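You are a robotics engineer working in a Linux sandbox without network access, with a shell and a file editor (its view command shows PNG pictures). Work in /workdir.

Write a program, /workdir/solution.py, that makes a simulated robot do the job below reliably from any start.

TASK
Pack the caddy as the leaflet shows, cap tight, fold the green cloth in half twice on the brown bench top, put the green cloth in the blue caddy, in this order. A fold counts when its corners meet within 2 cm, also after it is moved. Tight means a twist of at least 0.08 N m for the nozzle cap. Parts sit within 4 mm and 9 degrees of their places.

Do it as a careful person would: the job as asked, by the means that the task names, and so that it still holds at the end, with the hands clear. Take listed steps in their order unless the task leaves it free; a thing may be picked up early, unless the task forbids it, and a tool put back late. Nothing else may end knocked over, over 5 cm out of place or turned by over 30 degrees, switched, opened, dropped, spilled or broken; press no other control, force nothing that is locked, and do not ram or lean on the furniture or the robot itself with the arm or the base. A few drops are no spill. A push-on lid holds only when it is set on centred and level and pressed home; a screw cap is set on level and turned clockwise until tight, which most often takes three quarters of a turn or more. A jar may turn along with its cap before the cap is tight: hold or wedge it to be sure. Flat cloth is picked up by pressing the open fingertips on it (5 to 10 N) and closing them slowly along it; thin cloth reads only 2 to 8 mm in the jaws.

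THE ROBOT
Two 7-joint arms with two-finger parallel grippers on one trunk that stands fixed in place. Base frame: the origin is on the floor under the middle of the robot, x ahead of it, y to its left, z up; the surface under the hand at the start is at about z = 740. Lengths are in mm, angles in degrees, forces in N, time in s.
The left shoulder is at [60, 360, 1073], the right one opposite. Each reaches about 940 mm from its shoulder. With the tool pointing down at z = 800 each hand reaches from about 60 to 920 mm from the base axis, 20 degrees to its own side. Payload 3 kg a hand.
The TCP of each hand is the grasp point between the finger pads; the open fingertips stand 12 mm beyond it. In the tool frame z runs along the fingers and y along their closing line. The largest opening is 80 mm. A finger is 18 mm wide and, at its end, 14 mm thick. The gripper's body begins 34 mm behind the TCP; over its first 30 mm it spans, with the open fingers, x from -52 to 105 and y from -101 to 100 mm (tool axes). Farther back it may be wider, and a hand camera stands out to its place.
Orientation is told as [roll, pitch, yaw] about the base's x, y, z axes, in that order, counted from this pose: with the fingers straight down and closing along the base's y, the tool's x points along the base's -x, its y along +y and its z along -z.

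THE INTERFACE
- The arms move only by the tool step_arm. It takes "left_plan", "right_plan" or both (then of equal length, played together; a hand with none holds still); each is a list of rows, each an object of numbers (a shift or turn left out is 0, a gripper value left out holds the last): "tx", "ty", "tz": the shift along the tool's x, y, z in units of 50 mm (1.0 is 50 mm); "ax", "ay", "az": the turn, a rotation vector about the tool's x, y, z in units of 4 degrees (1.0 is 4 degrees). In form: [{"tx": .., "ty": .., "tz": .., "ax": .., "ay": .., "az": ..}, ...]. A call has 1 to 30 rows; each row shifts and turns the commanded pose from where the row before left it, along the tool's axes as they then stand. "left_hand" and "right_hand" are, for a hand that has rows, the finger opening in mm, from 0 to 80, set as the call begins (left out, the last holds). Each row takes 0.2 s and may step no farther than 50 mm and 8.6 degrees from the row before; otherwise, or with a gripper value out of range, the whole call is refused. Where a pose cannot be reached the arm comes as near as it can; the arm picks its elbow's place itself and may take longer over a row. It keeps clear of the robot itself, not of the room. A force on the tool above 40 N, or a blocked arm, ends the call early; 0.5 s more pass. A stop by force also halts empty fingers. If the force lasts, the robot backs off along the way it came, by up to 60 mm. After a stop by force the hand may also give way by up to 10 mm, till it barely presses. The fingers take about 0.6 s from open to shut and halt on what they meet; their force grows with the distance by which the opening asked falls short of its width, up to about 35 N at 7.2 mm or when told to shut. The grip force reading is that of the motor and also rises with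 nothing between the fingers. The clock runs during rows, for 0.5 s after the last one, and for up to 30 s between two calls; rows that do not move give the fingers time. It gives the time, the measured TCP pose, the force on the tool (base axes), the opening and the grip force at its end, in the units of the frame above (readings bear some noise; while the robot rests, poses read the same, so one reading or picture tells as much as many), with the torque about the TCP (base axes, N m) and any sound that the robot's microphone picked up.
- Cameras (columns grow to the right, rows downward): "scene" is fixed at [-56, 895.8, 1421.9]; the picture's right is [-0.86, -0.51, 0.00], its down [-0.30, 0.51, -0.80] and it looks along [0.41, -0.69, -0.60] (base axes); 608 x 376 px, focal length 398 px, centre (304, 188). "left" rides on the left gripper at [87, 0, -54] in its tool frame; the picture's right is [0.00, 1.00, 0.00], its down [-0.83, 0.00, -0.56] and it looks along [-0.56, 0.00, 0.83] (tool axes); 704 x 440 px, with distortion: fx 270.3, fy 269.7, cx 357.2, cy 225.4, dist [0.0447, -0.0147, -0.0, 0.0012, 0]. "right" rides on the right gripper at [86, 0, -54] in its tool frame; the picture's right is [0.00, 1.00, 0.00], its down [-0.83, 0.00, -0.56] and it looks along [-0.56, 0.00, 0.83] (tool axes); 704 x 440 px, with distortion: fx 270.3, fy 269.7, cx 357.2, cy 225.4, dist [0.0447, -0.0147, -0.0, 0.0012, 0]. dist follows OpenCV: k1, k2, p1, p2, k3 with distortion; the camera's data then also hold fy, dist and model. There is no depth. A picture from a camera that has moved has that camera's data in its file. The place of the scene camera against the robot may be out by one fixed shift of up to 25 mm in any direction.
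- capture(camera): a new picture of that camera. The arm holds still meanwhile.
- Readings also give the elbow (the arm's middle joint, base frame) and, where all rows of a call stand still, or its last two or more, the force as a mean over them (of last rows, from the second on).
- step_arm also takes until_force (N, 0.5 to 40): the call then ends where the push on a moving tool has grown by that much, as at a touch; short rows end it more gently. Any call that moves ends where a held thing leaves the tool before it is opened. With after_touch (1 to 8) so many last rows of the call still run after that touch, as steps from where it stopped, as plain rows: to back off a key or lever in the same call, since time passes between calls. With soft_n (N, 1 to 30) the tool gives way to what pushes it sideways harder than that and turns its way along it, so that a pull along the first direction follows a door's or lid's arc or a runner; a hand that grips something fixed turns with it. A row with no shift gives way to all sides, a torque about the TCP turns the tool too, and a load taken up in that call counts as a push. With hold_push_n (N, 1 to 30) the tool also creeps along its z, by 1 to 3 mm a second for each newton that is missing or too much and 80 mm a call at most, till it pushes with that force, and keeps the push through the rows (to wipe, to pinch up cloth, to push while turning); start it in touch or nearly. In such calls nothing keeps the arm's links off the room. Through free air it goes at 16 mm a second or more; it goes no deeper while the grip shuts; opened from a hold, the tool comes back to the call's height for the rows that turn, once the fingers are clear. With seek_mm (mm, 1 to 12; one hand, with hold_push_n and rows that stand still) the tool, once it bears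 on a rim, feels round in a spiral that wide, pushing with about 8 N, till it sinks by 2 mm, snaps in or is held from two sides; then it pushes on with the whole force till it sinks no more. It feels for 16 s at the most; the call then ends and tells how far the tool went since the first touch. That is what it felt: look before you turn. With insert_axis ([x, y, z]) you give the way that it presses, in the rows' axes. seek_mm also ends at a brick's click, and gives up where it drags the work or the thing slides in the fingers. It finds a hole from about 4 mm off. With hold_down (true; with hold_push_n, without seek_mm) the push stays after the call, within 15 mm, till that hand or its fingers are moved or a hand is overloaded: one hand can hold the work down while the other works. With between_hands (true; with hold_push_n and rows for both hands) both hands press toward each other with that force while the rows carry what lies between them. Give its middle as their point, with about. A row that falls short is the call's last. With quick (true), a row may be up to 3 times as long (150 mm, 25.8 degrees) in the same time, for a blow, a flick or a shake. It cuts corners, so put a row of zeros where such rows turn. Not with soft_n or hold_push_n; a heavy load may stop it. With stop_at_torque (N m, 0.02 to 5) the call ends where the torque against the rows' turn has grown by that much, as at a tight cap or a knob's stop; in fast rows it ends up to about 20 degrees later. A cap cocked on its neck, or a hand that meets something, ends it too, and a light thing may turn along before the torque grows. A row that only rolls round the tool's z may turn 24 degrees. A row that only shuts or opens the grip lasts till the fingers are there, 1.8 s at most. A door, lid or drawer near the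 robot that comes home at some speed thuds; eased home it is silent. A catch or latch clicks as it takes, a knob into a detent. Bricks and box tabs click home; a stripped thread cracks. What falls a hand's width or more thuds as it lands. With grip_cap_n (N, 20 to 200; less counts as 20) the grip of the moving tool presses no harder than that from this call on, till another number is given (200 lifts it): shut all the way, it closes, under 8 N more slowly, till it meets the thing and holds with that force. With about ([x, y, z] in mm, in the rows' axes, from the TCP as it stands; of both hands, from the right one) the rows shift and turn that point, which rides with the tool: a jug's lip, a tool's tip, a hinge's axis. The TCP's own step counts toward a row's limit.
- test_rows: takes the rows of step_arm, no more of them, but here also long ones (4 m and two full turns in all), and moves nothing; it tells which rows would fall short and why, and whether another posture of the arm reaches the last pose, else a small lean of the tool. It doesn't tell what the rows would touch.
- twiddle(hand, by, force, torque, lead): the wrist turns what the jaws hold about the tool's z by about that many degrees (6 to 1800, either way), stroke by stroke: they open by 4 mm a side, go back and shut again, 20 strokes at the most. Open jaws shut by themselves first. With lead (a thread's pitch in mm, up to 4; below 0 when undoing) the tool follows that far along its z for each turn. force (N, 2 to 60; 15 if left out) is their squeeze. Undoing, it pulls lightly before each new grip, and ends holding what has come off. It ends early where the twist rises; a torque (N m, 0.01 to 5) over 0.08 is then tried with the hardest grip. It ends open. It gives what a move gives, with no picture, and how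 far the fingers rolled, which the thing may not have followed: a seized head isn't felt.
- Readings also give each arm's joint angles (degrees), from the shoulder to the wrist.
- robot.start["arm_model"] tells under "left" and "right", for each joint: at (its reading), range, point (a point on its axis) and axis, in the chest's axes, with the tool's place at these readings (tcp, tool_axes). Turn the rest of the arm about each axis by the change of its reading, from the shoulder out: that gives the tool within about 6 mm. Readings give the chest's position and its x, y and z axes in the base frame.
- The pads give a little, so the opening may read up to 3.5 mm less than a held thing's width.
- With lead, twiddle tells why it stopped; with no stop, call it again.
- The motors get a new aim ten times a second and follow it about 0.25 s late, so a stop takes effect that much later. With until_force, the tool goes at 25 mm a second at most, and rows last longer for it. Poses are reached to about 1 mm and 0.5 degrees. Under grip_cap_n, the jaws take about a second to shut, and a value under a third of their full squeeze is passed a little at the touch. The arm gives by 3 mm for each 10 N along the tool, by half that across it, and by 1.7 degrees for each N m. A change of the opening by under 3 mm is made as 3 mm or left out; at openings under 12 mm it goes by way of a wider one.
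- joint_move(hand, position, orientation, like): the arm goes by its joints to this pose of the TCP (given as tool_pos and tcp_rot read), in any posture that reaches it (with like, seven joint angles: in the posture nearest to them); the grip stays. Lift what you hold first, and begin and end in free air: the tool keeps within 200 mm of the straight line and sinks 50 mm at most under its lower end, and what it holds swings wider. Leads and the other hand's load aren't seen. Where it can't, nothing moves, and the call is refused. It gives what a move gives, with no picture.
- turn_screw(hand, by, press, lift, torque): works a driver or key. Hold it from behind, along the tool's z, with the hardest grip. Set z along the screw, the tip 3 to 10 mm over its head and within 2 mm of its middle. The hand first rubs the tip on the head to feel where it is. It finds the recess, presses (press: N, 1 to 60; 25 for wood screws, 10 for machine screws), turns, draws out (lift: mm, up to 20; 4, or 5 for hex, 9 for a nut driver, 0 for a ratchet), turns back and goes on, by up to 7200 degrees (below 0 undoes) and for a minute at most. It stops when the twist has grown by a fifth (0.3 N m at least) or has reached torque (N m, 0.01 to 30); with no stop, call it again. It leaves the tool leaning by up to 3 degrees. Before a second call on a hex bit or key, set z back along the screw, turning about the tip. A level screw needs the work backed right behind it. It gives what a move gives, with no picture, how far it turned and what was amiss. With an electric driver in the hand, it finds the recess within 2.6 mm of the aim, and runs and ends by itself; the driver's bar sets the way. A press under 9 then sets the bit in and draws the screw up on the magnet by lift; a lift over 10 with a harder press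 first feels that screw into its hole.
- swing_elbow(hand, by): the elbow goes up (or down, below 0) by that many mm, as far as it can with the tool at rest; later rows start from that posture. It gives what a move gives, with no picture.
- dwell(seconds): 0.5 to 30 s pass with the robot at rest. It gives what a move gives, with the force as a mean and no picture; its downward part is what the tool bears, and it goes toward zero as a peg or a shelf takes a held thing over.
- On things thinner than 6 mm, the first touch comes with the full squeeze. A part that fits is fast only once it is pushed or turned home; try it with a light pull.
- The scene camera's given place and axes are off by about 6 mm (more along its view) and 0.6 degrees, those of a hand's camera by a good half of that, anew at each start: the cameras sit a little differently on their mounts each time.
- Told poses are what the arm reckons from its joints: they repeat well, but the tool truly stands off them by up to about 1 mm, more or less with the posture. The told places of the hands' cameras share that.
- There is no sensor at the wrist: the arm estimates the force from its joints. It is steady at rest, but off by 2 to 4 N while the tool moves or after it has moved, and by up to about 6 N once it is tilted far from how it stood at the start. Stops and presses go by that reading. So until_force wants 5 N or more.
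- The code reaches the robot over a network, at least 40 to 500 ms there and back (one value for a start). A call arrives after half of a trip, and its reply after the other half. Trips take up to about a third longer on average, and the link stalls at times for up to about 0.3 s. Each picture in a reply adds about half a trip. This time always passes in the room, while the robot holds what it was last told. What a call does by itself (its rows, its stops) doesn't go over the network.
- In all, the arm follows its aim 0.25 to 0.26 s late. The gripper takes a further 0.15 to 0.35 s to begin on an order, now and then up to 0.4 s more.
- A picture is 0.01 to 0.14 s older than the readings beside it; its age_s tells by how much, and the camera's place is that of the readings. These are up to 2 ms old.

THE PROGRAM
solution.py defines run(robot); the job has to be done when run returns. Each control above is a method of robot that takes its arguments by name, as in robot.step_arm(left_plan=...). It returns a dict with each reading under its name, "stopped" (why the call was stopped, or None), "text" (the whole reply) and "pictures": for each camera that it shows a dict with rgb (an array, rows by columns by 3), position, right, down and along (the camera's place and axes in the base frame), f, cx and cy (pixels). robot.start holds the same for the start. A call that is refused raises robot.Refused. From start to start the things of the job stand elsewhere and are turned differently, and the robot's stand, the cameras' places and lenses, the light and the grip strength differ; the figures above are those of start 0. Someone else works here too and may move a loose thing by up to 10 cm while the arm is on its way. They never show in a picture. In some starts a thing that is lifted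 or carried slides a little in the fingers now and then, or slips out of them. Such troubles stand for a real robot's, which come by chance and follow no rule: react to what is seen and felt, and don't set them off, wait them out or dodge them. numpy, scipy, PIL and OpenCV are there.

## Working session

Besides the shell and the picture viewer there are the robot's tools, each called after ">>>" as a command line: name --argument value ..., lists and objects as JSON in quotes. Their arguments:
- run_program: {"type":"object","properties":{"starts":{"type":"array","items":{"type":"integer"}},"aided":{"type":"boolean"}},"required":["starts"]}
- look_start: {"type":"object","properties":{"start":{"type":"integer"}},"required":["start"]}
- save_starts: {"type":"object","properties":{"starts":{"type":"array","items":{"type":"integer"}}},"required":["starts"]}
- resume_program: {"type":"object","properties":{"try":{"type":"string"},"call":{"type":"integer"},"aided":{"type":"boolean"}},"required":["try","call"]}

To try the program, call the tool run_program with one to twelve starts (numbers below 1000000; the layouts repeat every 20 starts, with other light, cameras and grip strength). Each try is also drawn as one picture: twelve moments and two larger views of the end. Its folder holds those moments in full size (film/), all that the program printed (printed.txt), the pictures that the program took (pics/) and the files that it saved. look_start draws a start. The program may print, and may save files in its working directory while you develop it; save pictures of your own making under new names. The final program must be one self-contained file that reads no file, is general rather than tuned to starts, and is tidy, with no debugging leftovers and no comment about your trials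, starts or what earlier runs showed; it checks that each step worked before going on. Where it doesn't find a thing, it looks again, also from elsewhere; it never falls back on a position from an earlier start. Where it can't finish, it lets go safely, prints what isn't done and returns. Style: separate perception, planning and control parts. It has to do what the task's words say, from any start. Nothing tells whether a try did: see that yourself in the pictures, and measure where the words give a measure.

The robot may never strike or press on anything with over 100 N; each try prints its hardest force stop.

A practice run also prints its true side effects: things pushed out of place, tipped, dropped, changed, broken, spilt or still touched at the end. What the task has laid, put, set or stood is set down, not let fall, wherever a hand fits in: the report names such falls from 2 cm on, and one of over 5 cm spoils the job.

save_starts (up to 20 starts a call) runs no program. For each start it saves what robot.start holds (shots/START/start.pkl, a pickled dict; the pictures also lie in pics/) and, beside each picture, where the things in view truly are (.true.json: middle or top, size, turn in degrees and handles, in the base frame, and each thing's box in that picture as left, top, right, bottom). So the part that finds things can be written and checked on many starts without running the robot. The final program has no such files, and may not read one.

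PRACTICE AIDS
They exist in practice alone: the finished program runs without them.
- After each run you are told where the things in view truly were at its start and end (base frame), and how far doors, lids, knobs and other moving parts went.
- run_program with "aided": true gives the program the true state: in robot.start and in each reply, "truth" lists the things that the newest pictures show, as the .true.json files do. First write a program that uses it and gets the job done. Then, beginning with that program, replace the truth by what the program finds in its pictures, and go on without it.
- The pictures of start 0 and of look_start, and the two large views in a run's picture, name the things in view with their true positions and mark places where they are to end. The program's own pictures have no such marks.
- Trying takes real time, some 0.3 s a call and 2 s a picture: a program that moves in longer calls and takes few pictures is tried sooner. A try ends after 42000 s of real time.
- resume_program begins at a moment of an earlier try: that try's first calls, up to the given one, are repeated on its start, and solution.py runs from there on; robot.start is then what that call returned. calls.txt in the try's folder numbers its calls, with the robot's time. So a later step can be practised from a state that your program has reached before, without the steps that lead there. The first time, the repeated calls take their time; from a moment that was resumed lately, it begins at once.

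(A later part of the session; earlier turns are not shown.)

View /workdir/dev/v.png

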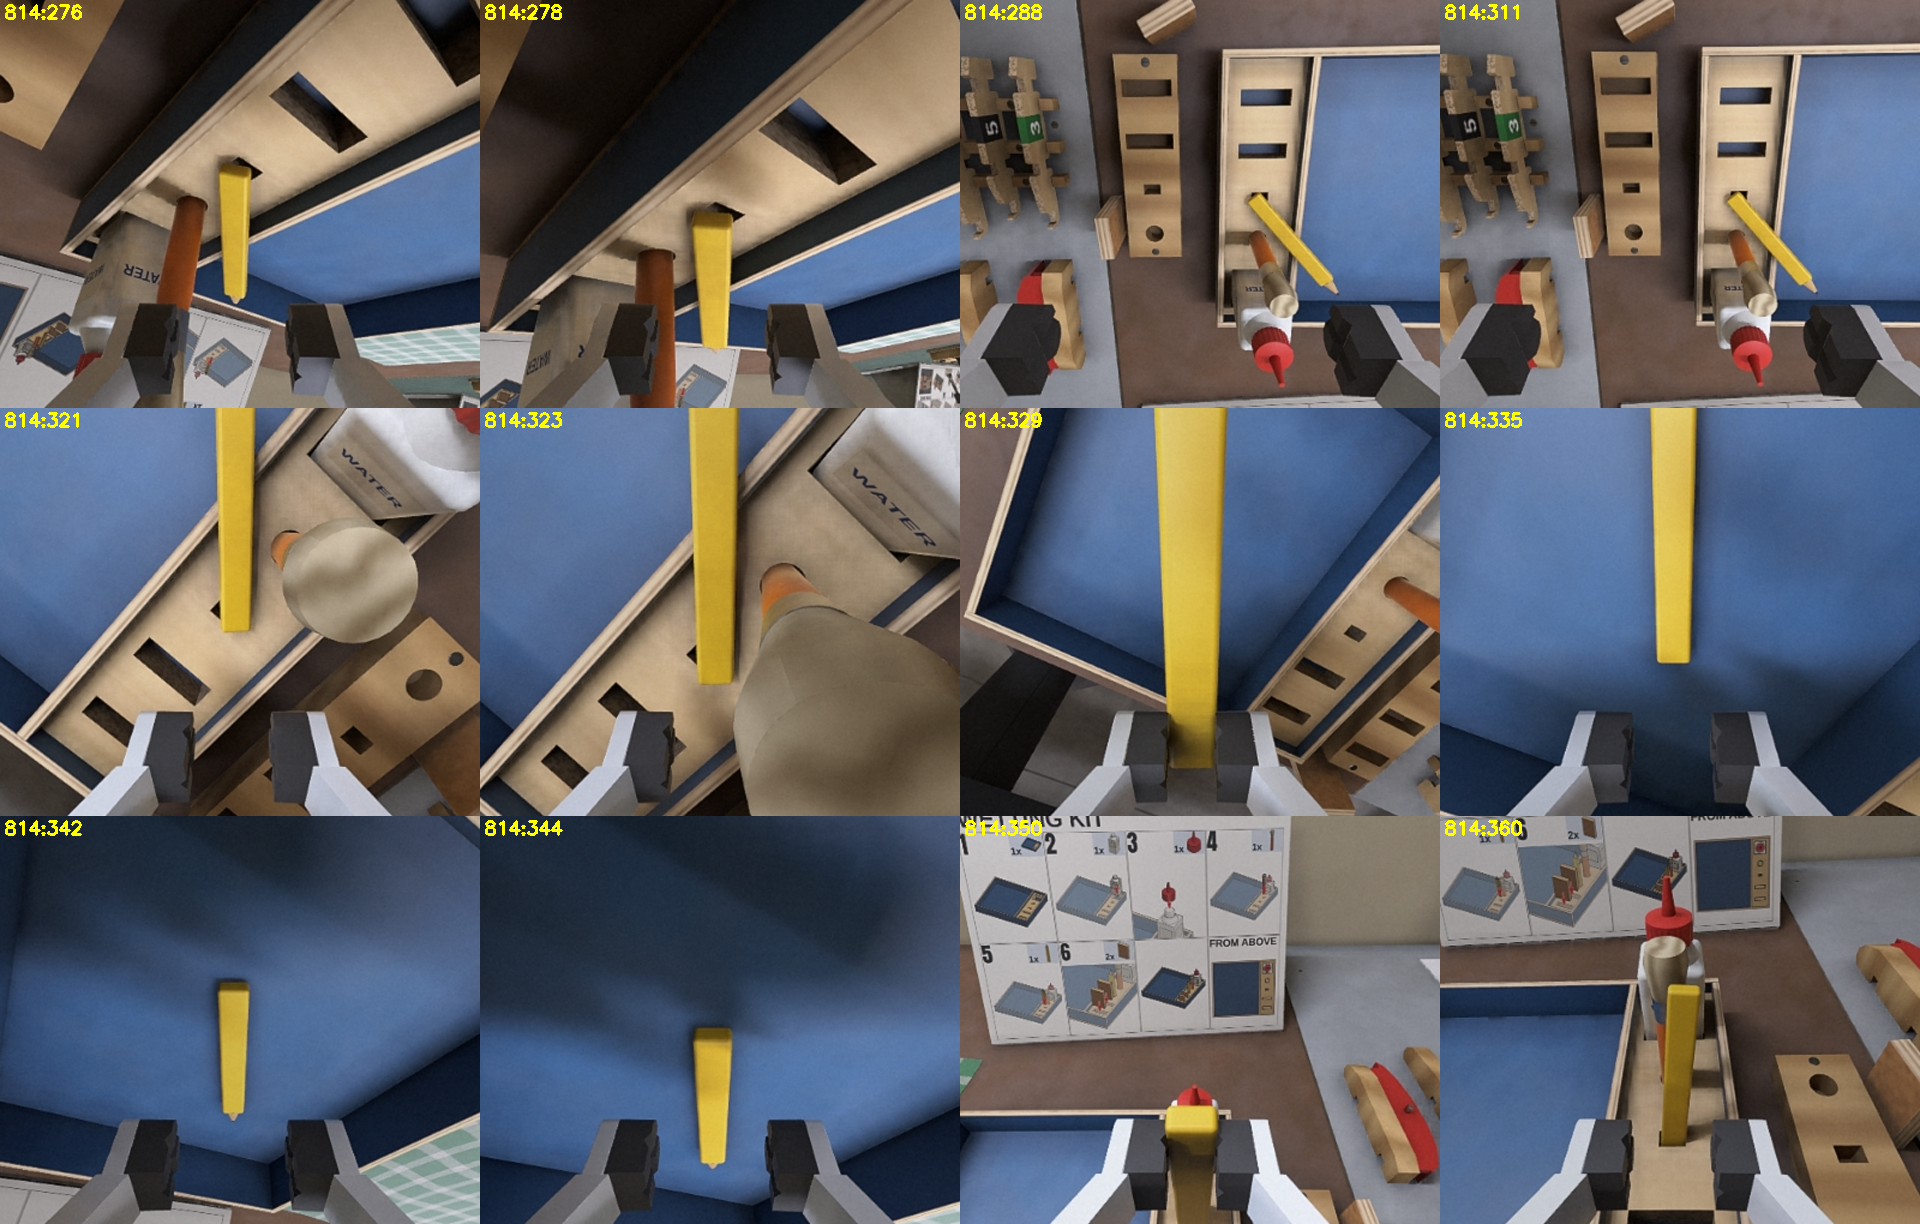

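```bash
cd /workdir; ls; wc -l src/*.py; cat mk.sh
```

```text
__pycache__
build.sh
dev
mk.sh
pics
runs
shots
solution.py
src
start0
   102 src/a_geometry.py
   268 src/b_models.py
   464 src/c_perception.py
   123 src/c_sight.py
   330 src/d_planning.py
   223 src/d_two_hands.py
   150 src/e_control.py
   305 src/f_packing.py
   305 src/g_folding.py
    14 src/z_run.py
  2284 total
#!/bin/bash
# mk.sh [dev files...]: build solution.py
cd /workdir; (cat src/[a-z]_*.py; for f in "$@"; do cat dev/$f.py; done) > solution.py; python3 -m py_compile solution.py
```

```bash
cd /workdir; cat src/b_models.py; cat src/c_perception.py
```

```text
# ======================================================================================
# Models: the shapes of the things and of the hand
# ======================================================================================

BENCH = 740.0
CAMERA = vec(87, 0, -54)

Edges = namedtuple("Edges", "points tangents first second weights")


def edge_samples(start, end, first, second, spacing=3.0):
    """Points along an edge between two faces with the given normals."""
    length = norm(end - start)
    count = max(1, int(length / max(spacing, length / 24)))
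    points = start + np.outer((np.arange(count) + 0.5) / count, end - start)
    same = [np.tile(v, (count, 1)) for v in (unit(end - start), first, second)]
    return Edges(points, *same, np.full(count, min(length / count / spacing, 1.0)))


def joined(edges):
    return Edges(*(np.concatenate(column) for column in zip(*edges)))


def faces_eye(a, b, bend):
    """Whether an edge shows, by the cosines of its two faces toward the eye and toward each other."""
    return ((a > 0) != (b > 0)) | ((a > 0.1) & (b > 0.1) & ((bend < 0.5) | (bend > 0.9999)))


class Solid:
    """A convex body of one colour."""

    def __init__(self, corners, colour=None):
        self.hull = hull = ConvexHull(corners)
        self.corners, self.colour = hull.points[hull.vertices], colour
        self.planes = np.unique(hull.equations.round(5), axis=0)

    def edges(self):
        hull, found = self.hull, []
        for face, neighbours in enumerate(hull.neighbors):
            for k, other in enumerate(neighbours):
                first, second = hull.equations[[face, other], :3]
                if face < other and first @ second < 0.9999:
                    found.append(edge_samples(*hull.points[np.delete(hull.simplices[face], k)], first, second))
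        return joined(found)

    def distance(self, points):
        return (points @ self.planes[:, :3].T + self.planes[:, 3]).max(-1)

    def hides(self, points, eye, depth=0.3):
        """Whether the sight lines from the points to the eye pass through the body."""
        near = points @ self.planes[:, :3].T + self.planes[:, 3] + depth
        far = eye @ self.planes[:, :3].T + self.planes[:, 3] + depth
        share = near / np.where(np.abs(near - far) < 1e-9, 1e-9, near - far)
        enter = np.where(near > 0, np.where(far > 0, 2, share), 0).max(-1)
        return enter < np.where((near <= 0) & (far > 0), share, 1).min(-1)

    def surface(self, spacing):
        points = []
        for triangle in self.hull.points[self.hull.simplices]:
            n = int(norm(triangle - np.roll(triangle, 1, 0), axis=1).max() / spacing) + 1
            i, j = np.triu_indices(n + 1)
            points.append(np.stack([i, j - i, n - j], 1) / n @ triangle)
        points = np.vstack([self.corners] + points)
        return points[np.unique((points / spacing * 1.3).round(), axis=0, return_index=True)[1]]


def box(xs, ys, zs, colour=None):
    return Solid(list(itertools.product(xs, ys, zs)), colour)


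def ring(radius, z, centre=(0, 0), sides=24):
    return [direction(a) * radius + (*centre, z) for a in np.arange(sides) * 360 / sides]


def lathe(profile, colour=None, sides=24):
    return Solid([p for radius, z in profile for p in ring(radius, z, sides=sides)], colour)


def rectangle(half_x, half_y, z, centre=(0, 0)):
    return [vec(centre[0] + a * half_x, centre[1] + b * half_y, z) for a, b in ((1, 1), (-1, 1), (-1, -1), (1, -1))]


class Shape:
    """Solids in one frame, with the outlines of holes in their level faces."""

    def __init__(self, solids, holes=(), spacing=4):
        self.solids = solids
        rims = [edge_samples(a, b, UP, UP, 2.0) for hole in holes for a, b in zip(hole, hole[1:] + hole[:1])]
        self.edges = joined([solid.edges() for solid in solids] + rims)
        self.corners = np.vstack([solid.corners for solid in solids])
        self.points = np.vstack([solid.surface(spacing) for solid in solids])
        self.sparse_edges = Edges(*(column[::len(column) // 120 + 1] for column in self.edges))
        low, high = solids[0].corners.min(0), solids[0].corners.max(0)
        self.core = low + (high - low) * list(itertools.product((0.25, 0.75), (0.25, 0.75), (0.15, 0.5, 0.85)))

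    def distance(self, points):
        return np.min([solid.distance(points) for solid in self.solids], axis=0)

    def hides(self, points, eye, depth=0.3):
        return np.any([solid.hides(points, eye, depth) for solid in self.solids], axis=0)

    def coloured_spots(self, eye):
        """Where the sight lines to the core meet the first solid's surface, unless another solid is in front."""
        planes, sight = self.solids[0].planes, unit(eye - self.core)
        depths = -(self.core @ planes[:, :3].T + planes[:, 3]) / np.maximum(sight @ planes[:, :3].T, 1e-6)
        spots = self.core + sight * depths.min(1, keepdims=True)
        return spots[~self.hides(spots, eye)]

    def visible_edges(self, eye):
        """Samples of the outlines and sharp creases that can be seen from the eye."""
        e = self.edges
        sight = unit(eye - e.points)
        keep = faces_eye((sight * e.first).sum(1), (sight * e.second).sum(1), (e.first * e.second).sum(1))
        keep[keep] = ~self.hides(e.points[keep], eye)
        return Edges(*(column[keep] for column in e))


HAND_BODY = [Solid([(side * x, y, z) for side in (1, -1) for y in (-101, 101)
                    for x, z in ((18, -34), (21, -70), (32, -90), (32, -110))]),
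             box((-52, -20), (-17, 17), (-83, -48)),
             box((74, 110), (-17, 17), (-84, -52)),
             box((20, 100), (-20, 20), (-112, -80)),
             lathe([(46, -110), (62, -125), (62, -260)], sides=8)]


@functools.lru_cache(None)
def finger_shape(opening):
    half = opening / 2
    tips = [box((-9, 9), (side * half, side * (half + 14)), (-10, 12), "pad") for side in (1, -1)]
    knuckles = [Solid([(x, side * (half + y), z) for x in (-10.5, 10.5)
                       for y, z in ((2, -10), (16, -10), (27, -25), (27, -36), (2, -36))]) for side in (1, -1)]
    return Shape(tips + knuckles, spacing=40)


class FingerMarks:
    """The crisp edges of the wide open fingertips, which the hand's camera always has in sight."""

    LINES = (((9, 42, 9.6), (9, 53, 9.6)), ((9, 49.2, -5), (9, 49.2, 7)), ((9, 54, -5), (9, 54, 8)),
             ((-8, 41.5, -5.7), (-8, 47, -5.7)), ((-7, 48.2, -5.7), (8, 48.2, -5.7)))

    def visible_edges(self, eye):
        return joined([edge_samples(*np.multiply(line, (1, side, 1)), X, X, 1.5)
                       for line in self.LINES for side in (1, -1)])


@functools.lru_cache(None)
def hand_shape(opening):
    """The gripper in its tool frame."""
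    return Shape(finger_shape(opening).solids + HAND_BODY, spacing=40)


Grasp = namedtuple("Grasp", "pose width cost")


def holds(height, closing, width, cost, short=0, tilts=range(-90, 91, 10)):
    """Grasps across a part's axis at this height, with the closing line at this heading."""
    return [Grasp(Pose(UP * height, tool_axes(closing - 90, tilt)).back(short), width, cost) for tilt in tilts]


def skims(heights, closing, width, thickness, leans):
    """Grasps for a thin part that lies flat, with the fingertips just clear of the top that it lies on."""
    grasps = []
    for height, lean in itertools.product(heights, leans):
        short = 12 + 9 * np.tan(np.radians(lean)) - (thickness / 2 - 1.4) / np.cos(np.radians(lean))
        grasps += holds(height, closing, width, 3 + lean / 15, short, tilts=(90 - lean, lean - 90))
    return grasps


def end_holds(length, off_axis, cost):
    """Grasps on the two end faces of a part."""
    return [Grasp(Pose((off_axis, 0, length / 2), turn(Y, 90) @ tool_axes(yaw)), length, cost) for yaw in (90, -90)]


def either_way(*tilts):
    return [side * tilt for tilt in tilts for side in (1, -1)]


class Part:
    """A thing to pack. Its frame stands at the middle of its foot, as it is to sit in the caddy.

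    twins: turns that leave it looking the same. rests: turns in which it can be set on a level top;
    tipped: those in which it may come to lie besides. grasps: exact enough to seat it; makeshifts: only to move it.
    """

    def __init__(self, solids, twins, rests, grasps, makeshifts, tipped=()):
        self.shape, self.twins = Shape(solids, spacing=3), twins
        self.height = self.shape.corners[:, 2].max()
        self.middle = UP * self.height / 2
        self.flip = Pose(self.shape.core.mean(0) * 2, turn(X, 180))
        self.rests, self.tipped = ([self.resting(rotation(way)) for way in ways] for ways in (rests, tipped))
        self.grasps, self.makeshifts = (list(filter(self.clears_hand, some)) for some in (grasps, makeshifts))

    def resting(self, R):
        return Pose(-flat(R @ self.middle) - UP * (self.shape.corners @ R[2]).min(), R)

    def yaws(self, rest, step):
        """The turns about the upright in which the part looks different when it rests that way."""
        alike = sum(np.allclose(rest.R[2] @ twin.R, rest.R[2], atol=0.01) for twin in self.twins)
        return range(0, 360 // alike, step)

    def clears_hand(self, grasp):
        points = grasp.pose.inverse() @ self.shape.points
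        bulges = (np.abs(points[:, 1]) > grasp.width / 2 + 1) & (np.abs(points[:, 0]) < 9) & (points[:, 2] < 12)
        return not bulges.any() and min(solid.distance(points).min() for solid in HAND_BODY) > 2.5


def spins(count):
    return [Pose(R=turn(UP, 360 * k / count)) for k in range(count)]


def rounded_block(half, radius, height, colour):
    arc = [direction(a) * radius + np.sign(direction(a // 90 * 90 + 45)) * (half - radius)
           for quarter in range(0, 360, 90) for a in quarter + vec(0, 30, 60, 89.9)]
    levels = [(z, cut) for low, cut in ((0, 1), (0.3, 0.3), (1, 0)) for z in (low * radius, height - low * radius)]
    return Solid([p * (1 - cut * radius / half) + UP * z for p in arc for z, cut in levels], colour)


BOTTLE = Part([rounded_block(22, 4, 85, "white"), lathe([(19.8, 85), (11.5, 95.5)]), lathe([(10.5, 95.5), (10.5, 110)])],
              spins(4), [0 * Y, 90 * Y], holds(78, 90, 44, 0) + holds(64, 90, 44, 2),
              holds(45, 90, 44, 4, 12, either_way(60, 75, 90)) + holds(25, 90, 44, 6, 12, either_way(60, 75, 90))
              + holds(106, 90, 21, 6, 5, either_way(20, 80, 90)) + holds(106, 45, 21, 6, 5, either_way(20)))
CAP = Part([lathe([(14.9, 0), (14.9, 16.1)], "red"), lathe([(4.5, 16.1), (1.9, 40)])],
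           spins(24), [90 * Y, 0 * Y],
           holds(9.5, 90, 30, 0, tilts=either_way(20, 30, 40, 50, 60, 70))
           + holds(9.5, 90, 30, 5, tilts=either_way(10, 80)) + holds(14.5, 90, 30, 2, tilts=[0]),
           [grasp for height in (5, 10, 15) for grasp in holds(height, 90, 30, 3, 7, either_way(15, 50, 65, 80))]
           + end_holds(16, 19.5, 5) + holds(30, 90, 8, 9, 5, either_way(50, 65, 80)),
           tipped=[118.5 * Y])
BRUSH = Part([lathe([(7.9, 0), (7.9, 81)], "orange"), lathe([(7.6, 81), (7.6, 98)]),
              lathe([(8.3, 98), (11.3, 116.7), (9.6, 126)])],
             spins(24), [88.5 * Y], holds(80, 90, 16, 0) + holds(76, 90, 16, 2, 4.5) + skims([80], 90, 16, 16, (10, 20)),
             skims((25, 45, 62), 90, 16, 16, (0, 15, 30)))
PENCIL = Part([box((-3.9, 3.9), (-6.8, 6.8), (0, 104), "yellow"), lathe([(4, 104), (0.5, 121.5)], sides=8)],
              spins(2), [90 * Y], holds(92, 90, 14, 0) + holds(92, 0, 8, 2) + skims([90], 90, 14, 7.8, (0, 10, 20)),
              skims((20, 45, 68), 90, 14, 7.8, (0, 10, 20)) + skims((20, 45, 68, 90), 0, 8, 13.6, (0, 15, 30)),
              tipped=[90 * X])
PAD = Part([box((-6, 6), (-20, 20), (0, 60), "wood")],
           spins(2) + [spin @ Pose(UP * 60, turn(Y, 180)) for spin in spins(2)], [0 * Y, 90 * Y, 90 * X],
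           holds(55, 90, 40, 0) + holds(54, 0, 12, 1) + skims([50], 90, 40, 12, (0, 10, 20, 30, 40)),
           skims((30, 40), 90, 40, 12, (0, 15, 30)) + end_holds(60, 7.4, 5)
           + holds(30, 0, 12, 3, 18, either_way(60, 75, 90)) + holds(58, 0, 12, 3, 3, either_way(0, 15, 30)))

FLOOR, INSERT_TOP, WALL_TOP = 6.0, 30.0, 42.0
INSERT_Y = -110.0
SOCKETS = {"bottle": 93.5, "brush": 36.3, "pencil": -6.6, "first pad": -50.0, "second pad": -95.0}
PARTS = {"bottle": BOTTLE, "cap": CAP, "brush": BRUSH, "pencil": PENCIL, "first pad": PAD, "second pad": PAD}
CADDY = Shape([box((-131, -125), (-148, 148), (0, WALL_TOP)), box((125, 131), (-148, 148), (0, WALL_TOP)),
               box((-126, 126), (-148, -142), (0, WALL_TOP)), box((-126, 126), (142, 148), (0, WALL_TOP)),
               box((-126, 126), (-78, -72), (0, WALL_TOP)), box((-125, 125), (-142, -78), (0, INSERT_TOP)),
               box((-125, 125), (-72, 142), (0, FLOOR))],
              [rectangle(23.3, 23.3, INSERT_TOP, (SOCKETS["bottle"], INSERT_Y)),
               ring(8.8, INSERT_TOP, (SOCKETS["brush"], INSERT_Y)),
               rectangle(5, 8, INSERT_TOP, (SOCKETS["pencil"], INSERT_Y)),
               rectangle(7, 21.2, INSERT_TOP, (SOCKETS["first pad"], INSERT_Y)),
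               rectangle(7, 21.2, INSERT_TOP, (SOCKETS["second pad"], INSERT_Y))], spacing=6)
COMPARTMENT = vec(0, 35, FLOOR)
CAP_SEAT, CAP_LOOSE = 96.0, 6.0

RACK_FLOOR, RACK_TOP = 5.0, 23.0
RACK_SLOTS = ((BRUSH, 65.0), (PENCIL, 19.0), (PAD, -26.0), (PAD, -71.0))
RACK = Shape([box((-97, 97), (-26.3, 26.3), (0, RACK_TOP), "wood")],
             [rectangle(7, 21.2, RACK_TOP, (x, 0)) for part, x in RACK_SLOTS if part is PAD], spacing=6)
LEAFLET = Shape([Solid([(x, y, z) for y in (-210, 210) for x, z in ((0, 0), (153, 265), (193, 0))], "white")],
                spacing=12)

SHEET, STRIP, PACKET = vec(400, 320), vec(400, 160), vec(200, 160)
DROOP = 0.47

# ======================================================================================
# Perception
# ======================================================================================

BENCH_CHROMA = (0.21, 0.13)
COLOURS = {"red": ((0.62, 0.0), (1.7, 0.35), 0.15), "orange": ((0.49, 0.47), (0.73, 0.96), 0.08),
           "yellow": ((0.25, 0.72), (0.37, 1.8), 0.11), "wood": ((0.11, 0.17), (0.52, 0.73), 0.05),
           "white": ((-0.02, -0.02), (0.15, 0.19), 0.04), "bench": ((-0.04, -0.05), (0.4, 0.3), 0.045)}


class View:
    """A picture from a hand's camera, and the bodies (shape, pose) that block part of it."""

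    def __init__(self, picture, mount, tool, opening):
        self.rgb, self.tool = picture["rgb"].astype(np.float32), tool
        self.told = Pose(picture["position"], np.array([picture[k] for k in ("right", "down", "along")]).T)
        self.pose = self.told @ mount
        self.focal = vec(picture["f"], picture.get("fy", picture["f"]))
        self.centre = vec(picture["cx"], picture["cy"]) - 0.5
        self.lens = np.array(picture.get("dist", np.zeros(5)), float)
        self.blockers, self.maps = [(finger_shape(round(opening)), tool)], {}
        levels = np.log(cv2.GaussianBlur(self.rgb, (0, 0), 0.8) + 6)
        self.chroma = levels[..., :2] - levels[..., 1:]
< truncated lines 293-445 >
...([(view, shape, lambda x: shifted(pose, x)) for view in views], spread, reaches)
    return shifted(pose, x), quality


def refine_grasp(view, part, grasp, earlier):
    """The grasp, amended if the part has clearly swivelled, or slid down since the tool stood at the earlier pose."""
    def attempt(down, slide, swivel):
        def moved(x):
            return Pose(down * (slide + x[0]), turn(Y, swivel + x[1]))

        def held(x):
            return view.tool @ Pose(x[2:5], rotation(x[5:])) @ moved(x) @ grasp.pose.inverse()

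        spread = (3 if slide or swivel else 0.5, 3 if swivel else 0.1, *[0.5] * 6)
        x, quality = fit([(view, part.shape, held)], spread, (7, 4, 3, 2))
        return moved(x), quality - 0.04 * bool(swivel)

    downs = [unit(earlier.toward(view.tool, share).R[2] * (-1, 0, -1)) for share in (1, 0.5, 0)]
    change, quality = best_fit([attempt(down, slide, 0) for down in downs for slide in (5, 10, 15, 20)]
                               + [attempt(downs[0], 0, swivel) for swivel in either_way(4, 8, 13, 20)])
    clear = norm(change @ grasp.pose.inverse().p - grasp.pose.inverse().p) > 4.5
    if clear and quality > max(attempt(downs[0], 0, 0)[1] + 0.1, 0.5):
        return grasp._replace(pose=grasp.pose @ change.inverse())
    return grasp


def calibrate(views, caddy, bodies=(), doubt=(5, 5, 0.5, 0.02, 0.02, 2)):
    """The true seat of the views' camera on its mount, the caddy's pose, and how well they fit the pictures."""
    def attempt(views, mount, pose, spread, reaches):
        def mounted(x):
            return mount @ Pose(x[:3], rotation(x[3:6]))

        sights = [(view.among([], fingers=False), FingerMarks(), lambda x, view=view: view.tool) for view in views]
        sights += [(view.among(bodies), CADDY, lambda x: shifted(pose, x[6:])) for view in views if pose]
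        x, quality = fit(sights, spread, reaches, mounted)
        return mounted(x), pose and shifted(pose, x[6:]), quality

    mount = best_fit(attempt(views[:2], Pose(shift), None, (4, 4, 6, 0.01, 0.01, 0.01), (8, 5, 3, 2))
                     for shift in itertools.product((-6, -2, 2, 6), (-6, -2, 2, 6), (-7, 0, 7)))[0]
    return best_fit(attempt(views, mount, caddy + shift, (1.5, 1.5, 1.5, 0.4, 0.4, 0.4, *doubt), (6, 4, 3, 2, 2, 2))
                    for shift in grid((-5, 6), (-5, 6), 5) if abs(shift).max() <= doubt[0])


class Scene:
    """Where the things are, as last seen."""

    SHAPES = {"caddy": CADDY, "rack": RACK, "leaflet": LEAFLET, **{name: part.shape for name, part in PARTS.items()}}

    def __init__(self):
        self.poses = {}
        self.clutter = np.zeros((0, 3))

    def bodies(self, *without):
        return [(self.SHAPES[name], pose) for name, pose in self.poses.items() if name not in without]

    def clouds(self, *without):
        """Points on all that stands above the bench and the caddy's floor."""
        return [pose @ shape.points[(shape is not CADDY) | (np.abs(shape.points[:, 2] - FLOOR) > 0.1)]
                for shape, pose in self.bodies(*without)] + [self.clutter]

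    def buries(self, name, point):
        """Whether the point lies inside one of the other things."""
        return any(shape.distance(pose.inverse() @ point) < -2 for shape, pose in self.bodies(name))

    def seat(self, name):
        if name == "cap":
            return (self.poses["bottle"] if self.seated("bottle") else self.seat("bottle")) + UP * CAP_SEAT
        return self.poses["caddy"] @ Pose((SOCKETS[name], INSERT_Y, FLOOR))

    def seated(self, name):
        if name not in self.poses or (name == "cap" and not self.seated("bottle")):
            return False
        offsets = [self.seat(name).inverse() @ self.poses[name] @ twin for twin in PARTS[name].twins]
        return any(norm(offset.p) < 3.5 and norm(rotation_vector(offset.R)) < 8.5 for offset in offsets)

    def shift_caddy(self, pose):
        """Gives the caddy a new pose, along with the parts that sit in it."""
        shift = pose @ self.poses.setdefault("caddy", pose).inverse()
        for name in ["caddy", *filter(self.seated, PARTS)]:
            self.poses[name] = shift @ self.poses[name]

    def slots(self, part):
        """The sockets and slots that the part may stand in."""
        slots = [self.seat(name) for name in PARTS if PARTS[name] is part]
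        if part is CAP:
            slots += [slots[0] + UP * CAP_LOOSE * share for share in (0.5, 1)]
        if "rack" in self.poses:
            slots += [self.poses["rack"] @ Pose((x, 0, RACK_FLOOR)) for kind, x in RACK_SLOTS if kind is part]
        return slots

    def freedom(self, name, pose):
        """How the thing can be off from the pose."""
        if name in PARTS and pose.R[2, 2] > 0.99 and any(norm(slot.p - pose.p) < 4 for slot in self.slots(PARTS[name])):
            return SLOTTED
        return RESTING if np.abs(pose.R[2]).max() > 0.998 else LEANING

    def refit(self, name, view, shift=0, reaches=(5, 3, 2, 2), spread=None):
        pose = self.poses[name] + shift
        return refine([view.among(self.bodies(name))], self.SHAPES[name], pose, reaches,
                      spread or self.freedom(name, pose))


def blobs(mask, count):
    """The pixels of the largest connected patches of a mask."""
    _, labels, stats, _ = cv2.connectedComponentsWithStats(mask.astype(np.uint8), connectivity=4)
    order = np.argsort(-stats[1:, cv2.CC_STAT_AREA])[:count] + 1
    return [np.argwhere(labels == k)[:, ::-1] for k in order]


def find_caddy(view):
    """The caddy's pose, by its blue floor, and how well it fits the picture."""
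    guesses = []
    for pixels in blobs((view.chroma.sum(2) < -0.33) & (view.chroma[..., 1] < -0.1), 3):
        outline = view.on_level(cv2.convexHull(pixels)[:, 0], BENCH + WALL_TOP)
        (x, y), size, angle = cv2.minAreaRect(outline[:, :2].astype(np.float32))
        if min(size) > 100 and max(size) < 330:
            for yaw in angle + np.arange(4) * 90:
                guess = Pose((x, y, BENCH), turn(UP, yaw)) @ Pose(-flat(COMPARTMENT))
                guesses.append(refine([view], CADDY, guess, (12, 8, 5, 3, 2), LOOSE))
    pose, quality = best_fit(guesses)
    return pose and Pose(flat(pose.p) + UP * BENCH, turn(UP, heading(pose.R[:, 0]))), quality


def balance(views, caddy):
    """Takes the colour cast out of the views, by the bench around the caddy."""
    spots = caddy @ grid((-170, 250), (-200, 200), 10)
    spots = spots[CADDY.distance(caddy.inverse() @ spots) > 15]
    samples = [view.sample(view.pixels(spots[view.among([(CADDY, caddy)]).shows(spots)])[None], view.chroma)[0]
               for view in views]
    cast = np.float32(np.median(np.vstack(samples), axis=0) - BENCH_CHROMA)
    for view in views:
        view.chroma, view.maps = view.chroma - cast, {}


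def grid(xs, ys, step):
    x, y = np.meshgrid(np.arange(*xs, step, float), np.arange(*ys, step, float))
    return np.stack([x.ravel(), y.ravel(), 0 * x.ravel()], 1)


def chunks(points, size=1500):
    return [points[first:first + size] for first in range(0, len(points), size)]


def tinted(views, colour, points):
    """How well a table of points has the colour, over the views that frame them."""
    total, count = 0, 0.5
    for view in views:
        pixels = view.pixels(points)
        inside = view.within(pixels)
        total, count = total + inside * view.sample(pixels, view.tint(colour)), count + inside
    return total / count


def coloured(views, shape, pose):
    """How well the pictures show the shape's colour where it should be seen."""
    tints = []
    for view in views:
        spots = pose @ shape.coloured_spots(pose.inverse() @ view.pose.p)
        spots = spots[view.shows(spots)]
        if len(spots):
            tints.extend(view.sample(view.pixels(spots[None]), view.tint(shape.solids[0].colour))[0])
    return sum(tints) / (len(tints) + 3)


def outlined(views, shape, R, places, radius):
    """How well the pictures show the outline of the shape, turned by R, at each of the places."""
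    points, tangents, first, second = (column @ R.T for column in shape.sparse_edges[:4])
    total, count = 0, 1
    for view in views:
        sight = unit(view.pose.p - places - points.mean(0))
        owner, edge = np.nonzero(faces_eye(sight @ first.T, sight @ second.T, (first * second).sum(1)))
        spots = places[owner] + points[edge]
        pixels = view.pixels(spots)
        along = view.pixels(spots + tangents[edge]) - pixels
        inside, weight = view.within(pixels), np.minimum(norm(along, axis=1), 1)
        column, row = (pixels * inside[:, None]).round().astype(int).T
        found = view.edge_map(radius)[(heading(along.T) / 22.5).round().astype(int) % 8, row, column]
        total = total + np.bincount(owner, found * inside * weight, len(places))
        count = count + np.bincount(owner, np.where(inside, 1, 0.3) * weight, len(places))
    return total / count


def search(views, shape, rest, spots, yaws, radius=1, most=6):
    """The likeliest poses of a shape that rests in the given way, with its coloured middle over one of the spots."""
    colour, core = shape.solids[0].colour, rest @ shape.core
    middle = core.mean(0)
    spots = np.vstack([some[tinted(views, colour, some[None] + UP * middle[2])[0] > 0.4] for some in chunks(spots)])
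    found = []
    for yaw, some in itertools.product(yaws, chunks(spots)):
        pose = Pose(R=turn(UP, yaw)) @ (rest + -flat(middle))
        colours = tinted(views, colour, some[:, None] + pose @ shape.core).mean(1)
        some, colours = some[colours > 0.4], colours[colours > 0.4]
        if len(some):
            scores = outlined(views, shape, pose.R, some + pose.p, radius) + 0.3 * colours
            found += [(scores[k], some[k], yaw, pose) for k in np.argsort(-scores)[:20]]
    chosen = []
    for _, spot, yaw, pose in sorted(found, key=lambda item: -item[0]):
        if len(chosen) < most and all(norm(spot - s) > 7 * radius or abs(wrap(yaw - y)) > 25 for s, y, _ in chosen):
            chosen.append((spot, yaw, pose + spot))
    return [pose for _, _, pose in chosen]


class Finder:
    """Searches several views of the bench for things, and enters them into the scene."""

    def __init__(self, scene, views):
        self.scene, self.views = scene, views
        balance(views, scene.poses["caddy"])

    def spots(self, step, room):
        """Points on the bench and on the caddy's floor around which no known thing stands within the room."""
        caddy = self.scene.poses["caddy"]
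        spots = grid((-190, 520), (-400, 330), step)
        spots[CADDY.distance(spots + UP * 2) < 0] += UP * FLOOR
        spots = caddy @ spots
        for shape, pose in self.scene.bodies():
            spots = spots[shape.distance(pose.inverse() @ (spots + UP * (room + 2))) > room]
        return spots

    def best(self, name, guesses, reaches=(5, 3, 2, 2), spread=None):
        shape, found = Scene.SHAPES[name], []
        views = [view.among(self.scene.bodies(name)) for view in self.views]
        for guess in guesses:
            pose, quality = refine(views, shape, guess, reaches, spread or self.scene.freedom(name, guess))
            if name not in PARTS or not self.scene.buries(name, pose @ PARTS[name].middle):
                found.append((pose, quality * min(coloured(views, shape, pose) / 0.4, 1)))
        return best_fit(found)

    def fixture(self, name):
        """Finds a large thing that stands about square to the caddy."""
        found = self.best(name, [self.scene.poses.pop(name)] if name in self.scene.poses else [])
        if found[1] < 0.4:
            yaws = heading(self.scene.poses["caddy"].R[:, 0]) + np.arange(-21, 22, 3)
            guesses = search(self.views, Scene.SHAPES[name], Pose(), self.spots(7, 15), yaws, radius=3, most=8)
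            found = best_fit([found, self.best(name, guesses, (10, 6, 4, 2, 2))])
        return self.enter(name, *found, least=0.3)

    def guesses(self, part, likely):
        """Batches of poses, and whether they are rough: on the bench, on top of things, then aslant in any way."""
        yield likely, False
        rests = part.rests + part.tipped
        for rest in rests:
            yield search(self.views, part.shape, rest, self.spots(3, 3), part.yaws(rest, 15)), False
        if part is CAP:
            neck = self.scene.seat("cap") + UP * CAP_LOOSE
            yield [shifted(neck, vec(0, 0, 0, *direction(angle) * 18)) for angle in range(0, 360, 45)], True
        slants = [part.resting(turn(np.cross(UP, rest.R[:, 2]), angle) @ rest.R)
                  for angle in either_way(20, 45, 90, 70) for rest in rests if abs(rest.R[2, 2]) < 0.1]
        spots = flat(self.spots(4, -100)) + UP * (BENCH + np.arange(4, 45, 10))[:, None, None]
        for rest in rests + slants:
            yield search(self.views, part.shape, rest, np.vstack(spots), part.yaws(rest, 15), radius=2), True

    def part(self, name):
        """Looks for a part where it was and in its slots, then ever farther afield."""
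        part, poses, found = PARTS[name], self.scene.poses, (None, 0)
        known = [poses.pop(name)] if name in poses else []
        taken = [pose.p for other, pose in poses.items() if other in PARTS]
        slots = [slot for slot in self.scene.slots(part) if all(norm(slot.p - place) > 10 for place in taken)]
        for count, (guesses, rough) in enumerate(self.guesses(part, known + slots)):
            pose, quality = self.best(name, guesses, *((12, 9, 6, 4, 3, 2, 2), LEANING) * rough)
            found = best_fit([found, (pose, quality - 0.05 * rough)])
            if found[1] > max(0.66 - 0.015 * count, 0.55):
                break
        if found[0] and part is not PAD:
            pose, quality = self.best(name, [found[0] @ part.flip], spread=LEANING)
            found = best_fit([found, (pose, quality - 0.05)])
        return self.enter(name, *found, least=0.47)

    def enter(self, name, pose, quality, least):
        if quality > least:
            self.scene.poses[name] = pose
        return quality > least

    def clutter(self):
        """Points, up to the caddy's height, where something unknown may stand beside the caddy."""
        levels = np.arange(6, WALL_TOP + 1, 6)
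        points = self.scene.poses["caddy"] @ (grid((-170, 450), (-480, -150), 4) + levels[:, None, None] * UP)
        bare, odd = False, 0
        for view in self.views:
            unknown = np.ones(view.rgb.shape[:2], np.uint8)
            for shape, pose in view.blockers + self.scene.bodies():
                for solid in shape.solids:
                    cv2.fillConvexPoly(unknown, cv2.convexHull(np.int32(view.pixels(pose @ solid.corners))), 0)
            pixels = view.pixels(points)
            seen = view.within(pixels) & (view.sample(pixels, cv2.erode(unknown, np.ones((7, 7)))) > 0)
            bench = view.sample(pixels, view.tint("bench")) > 0.4
            bare, odd = bare | (seen & bench), odd + (seen & ~bench)
        return points[~bare & (odd >= 2)]
```

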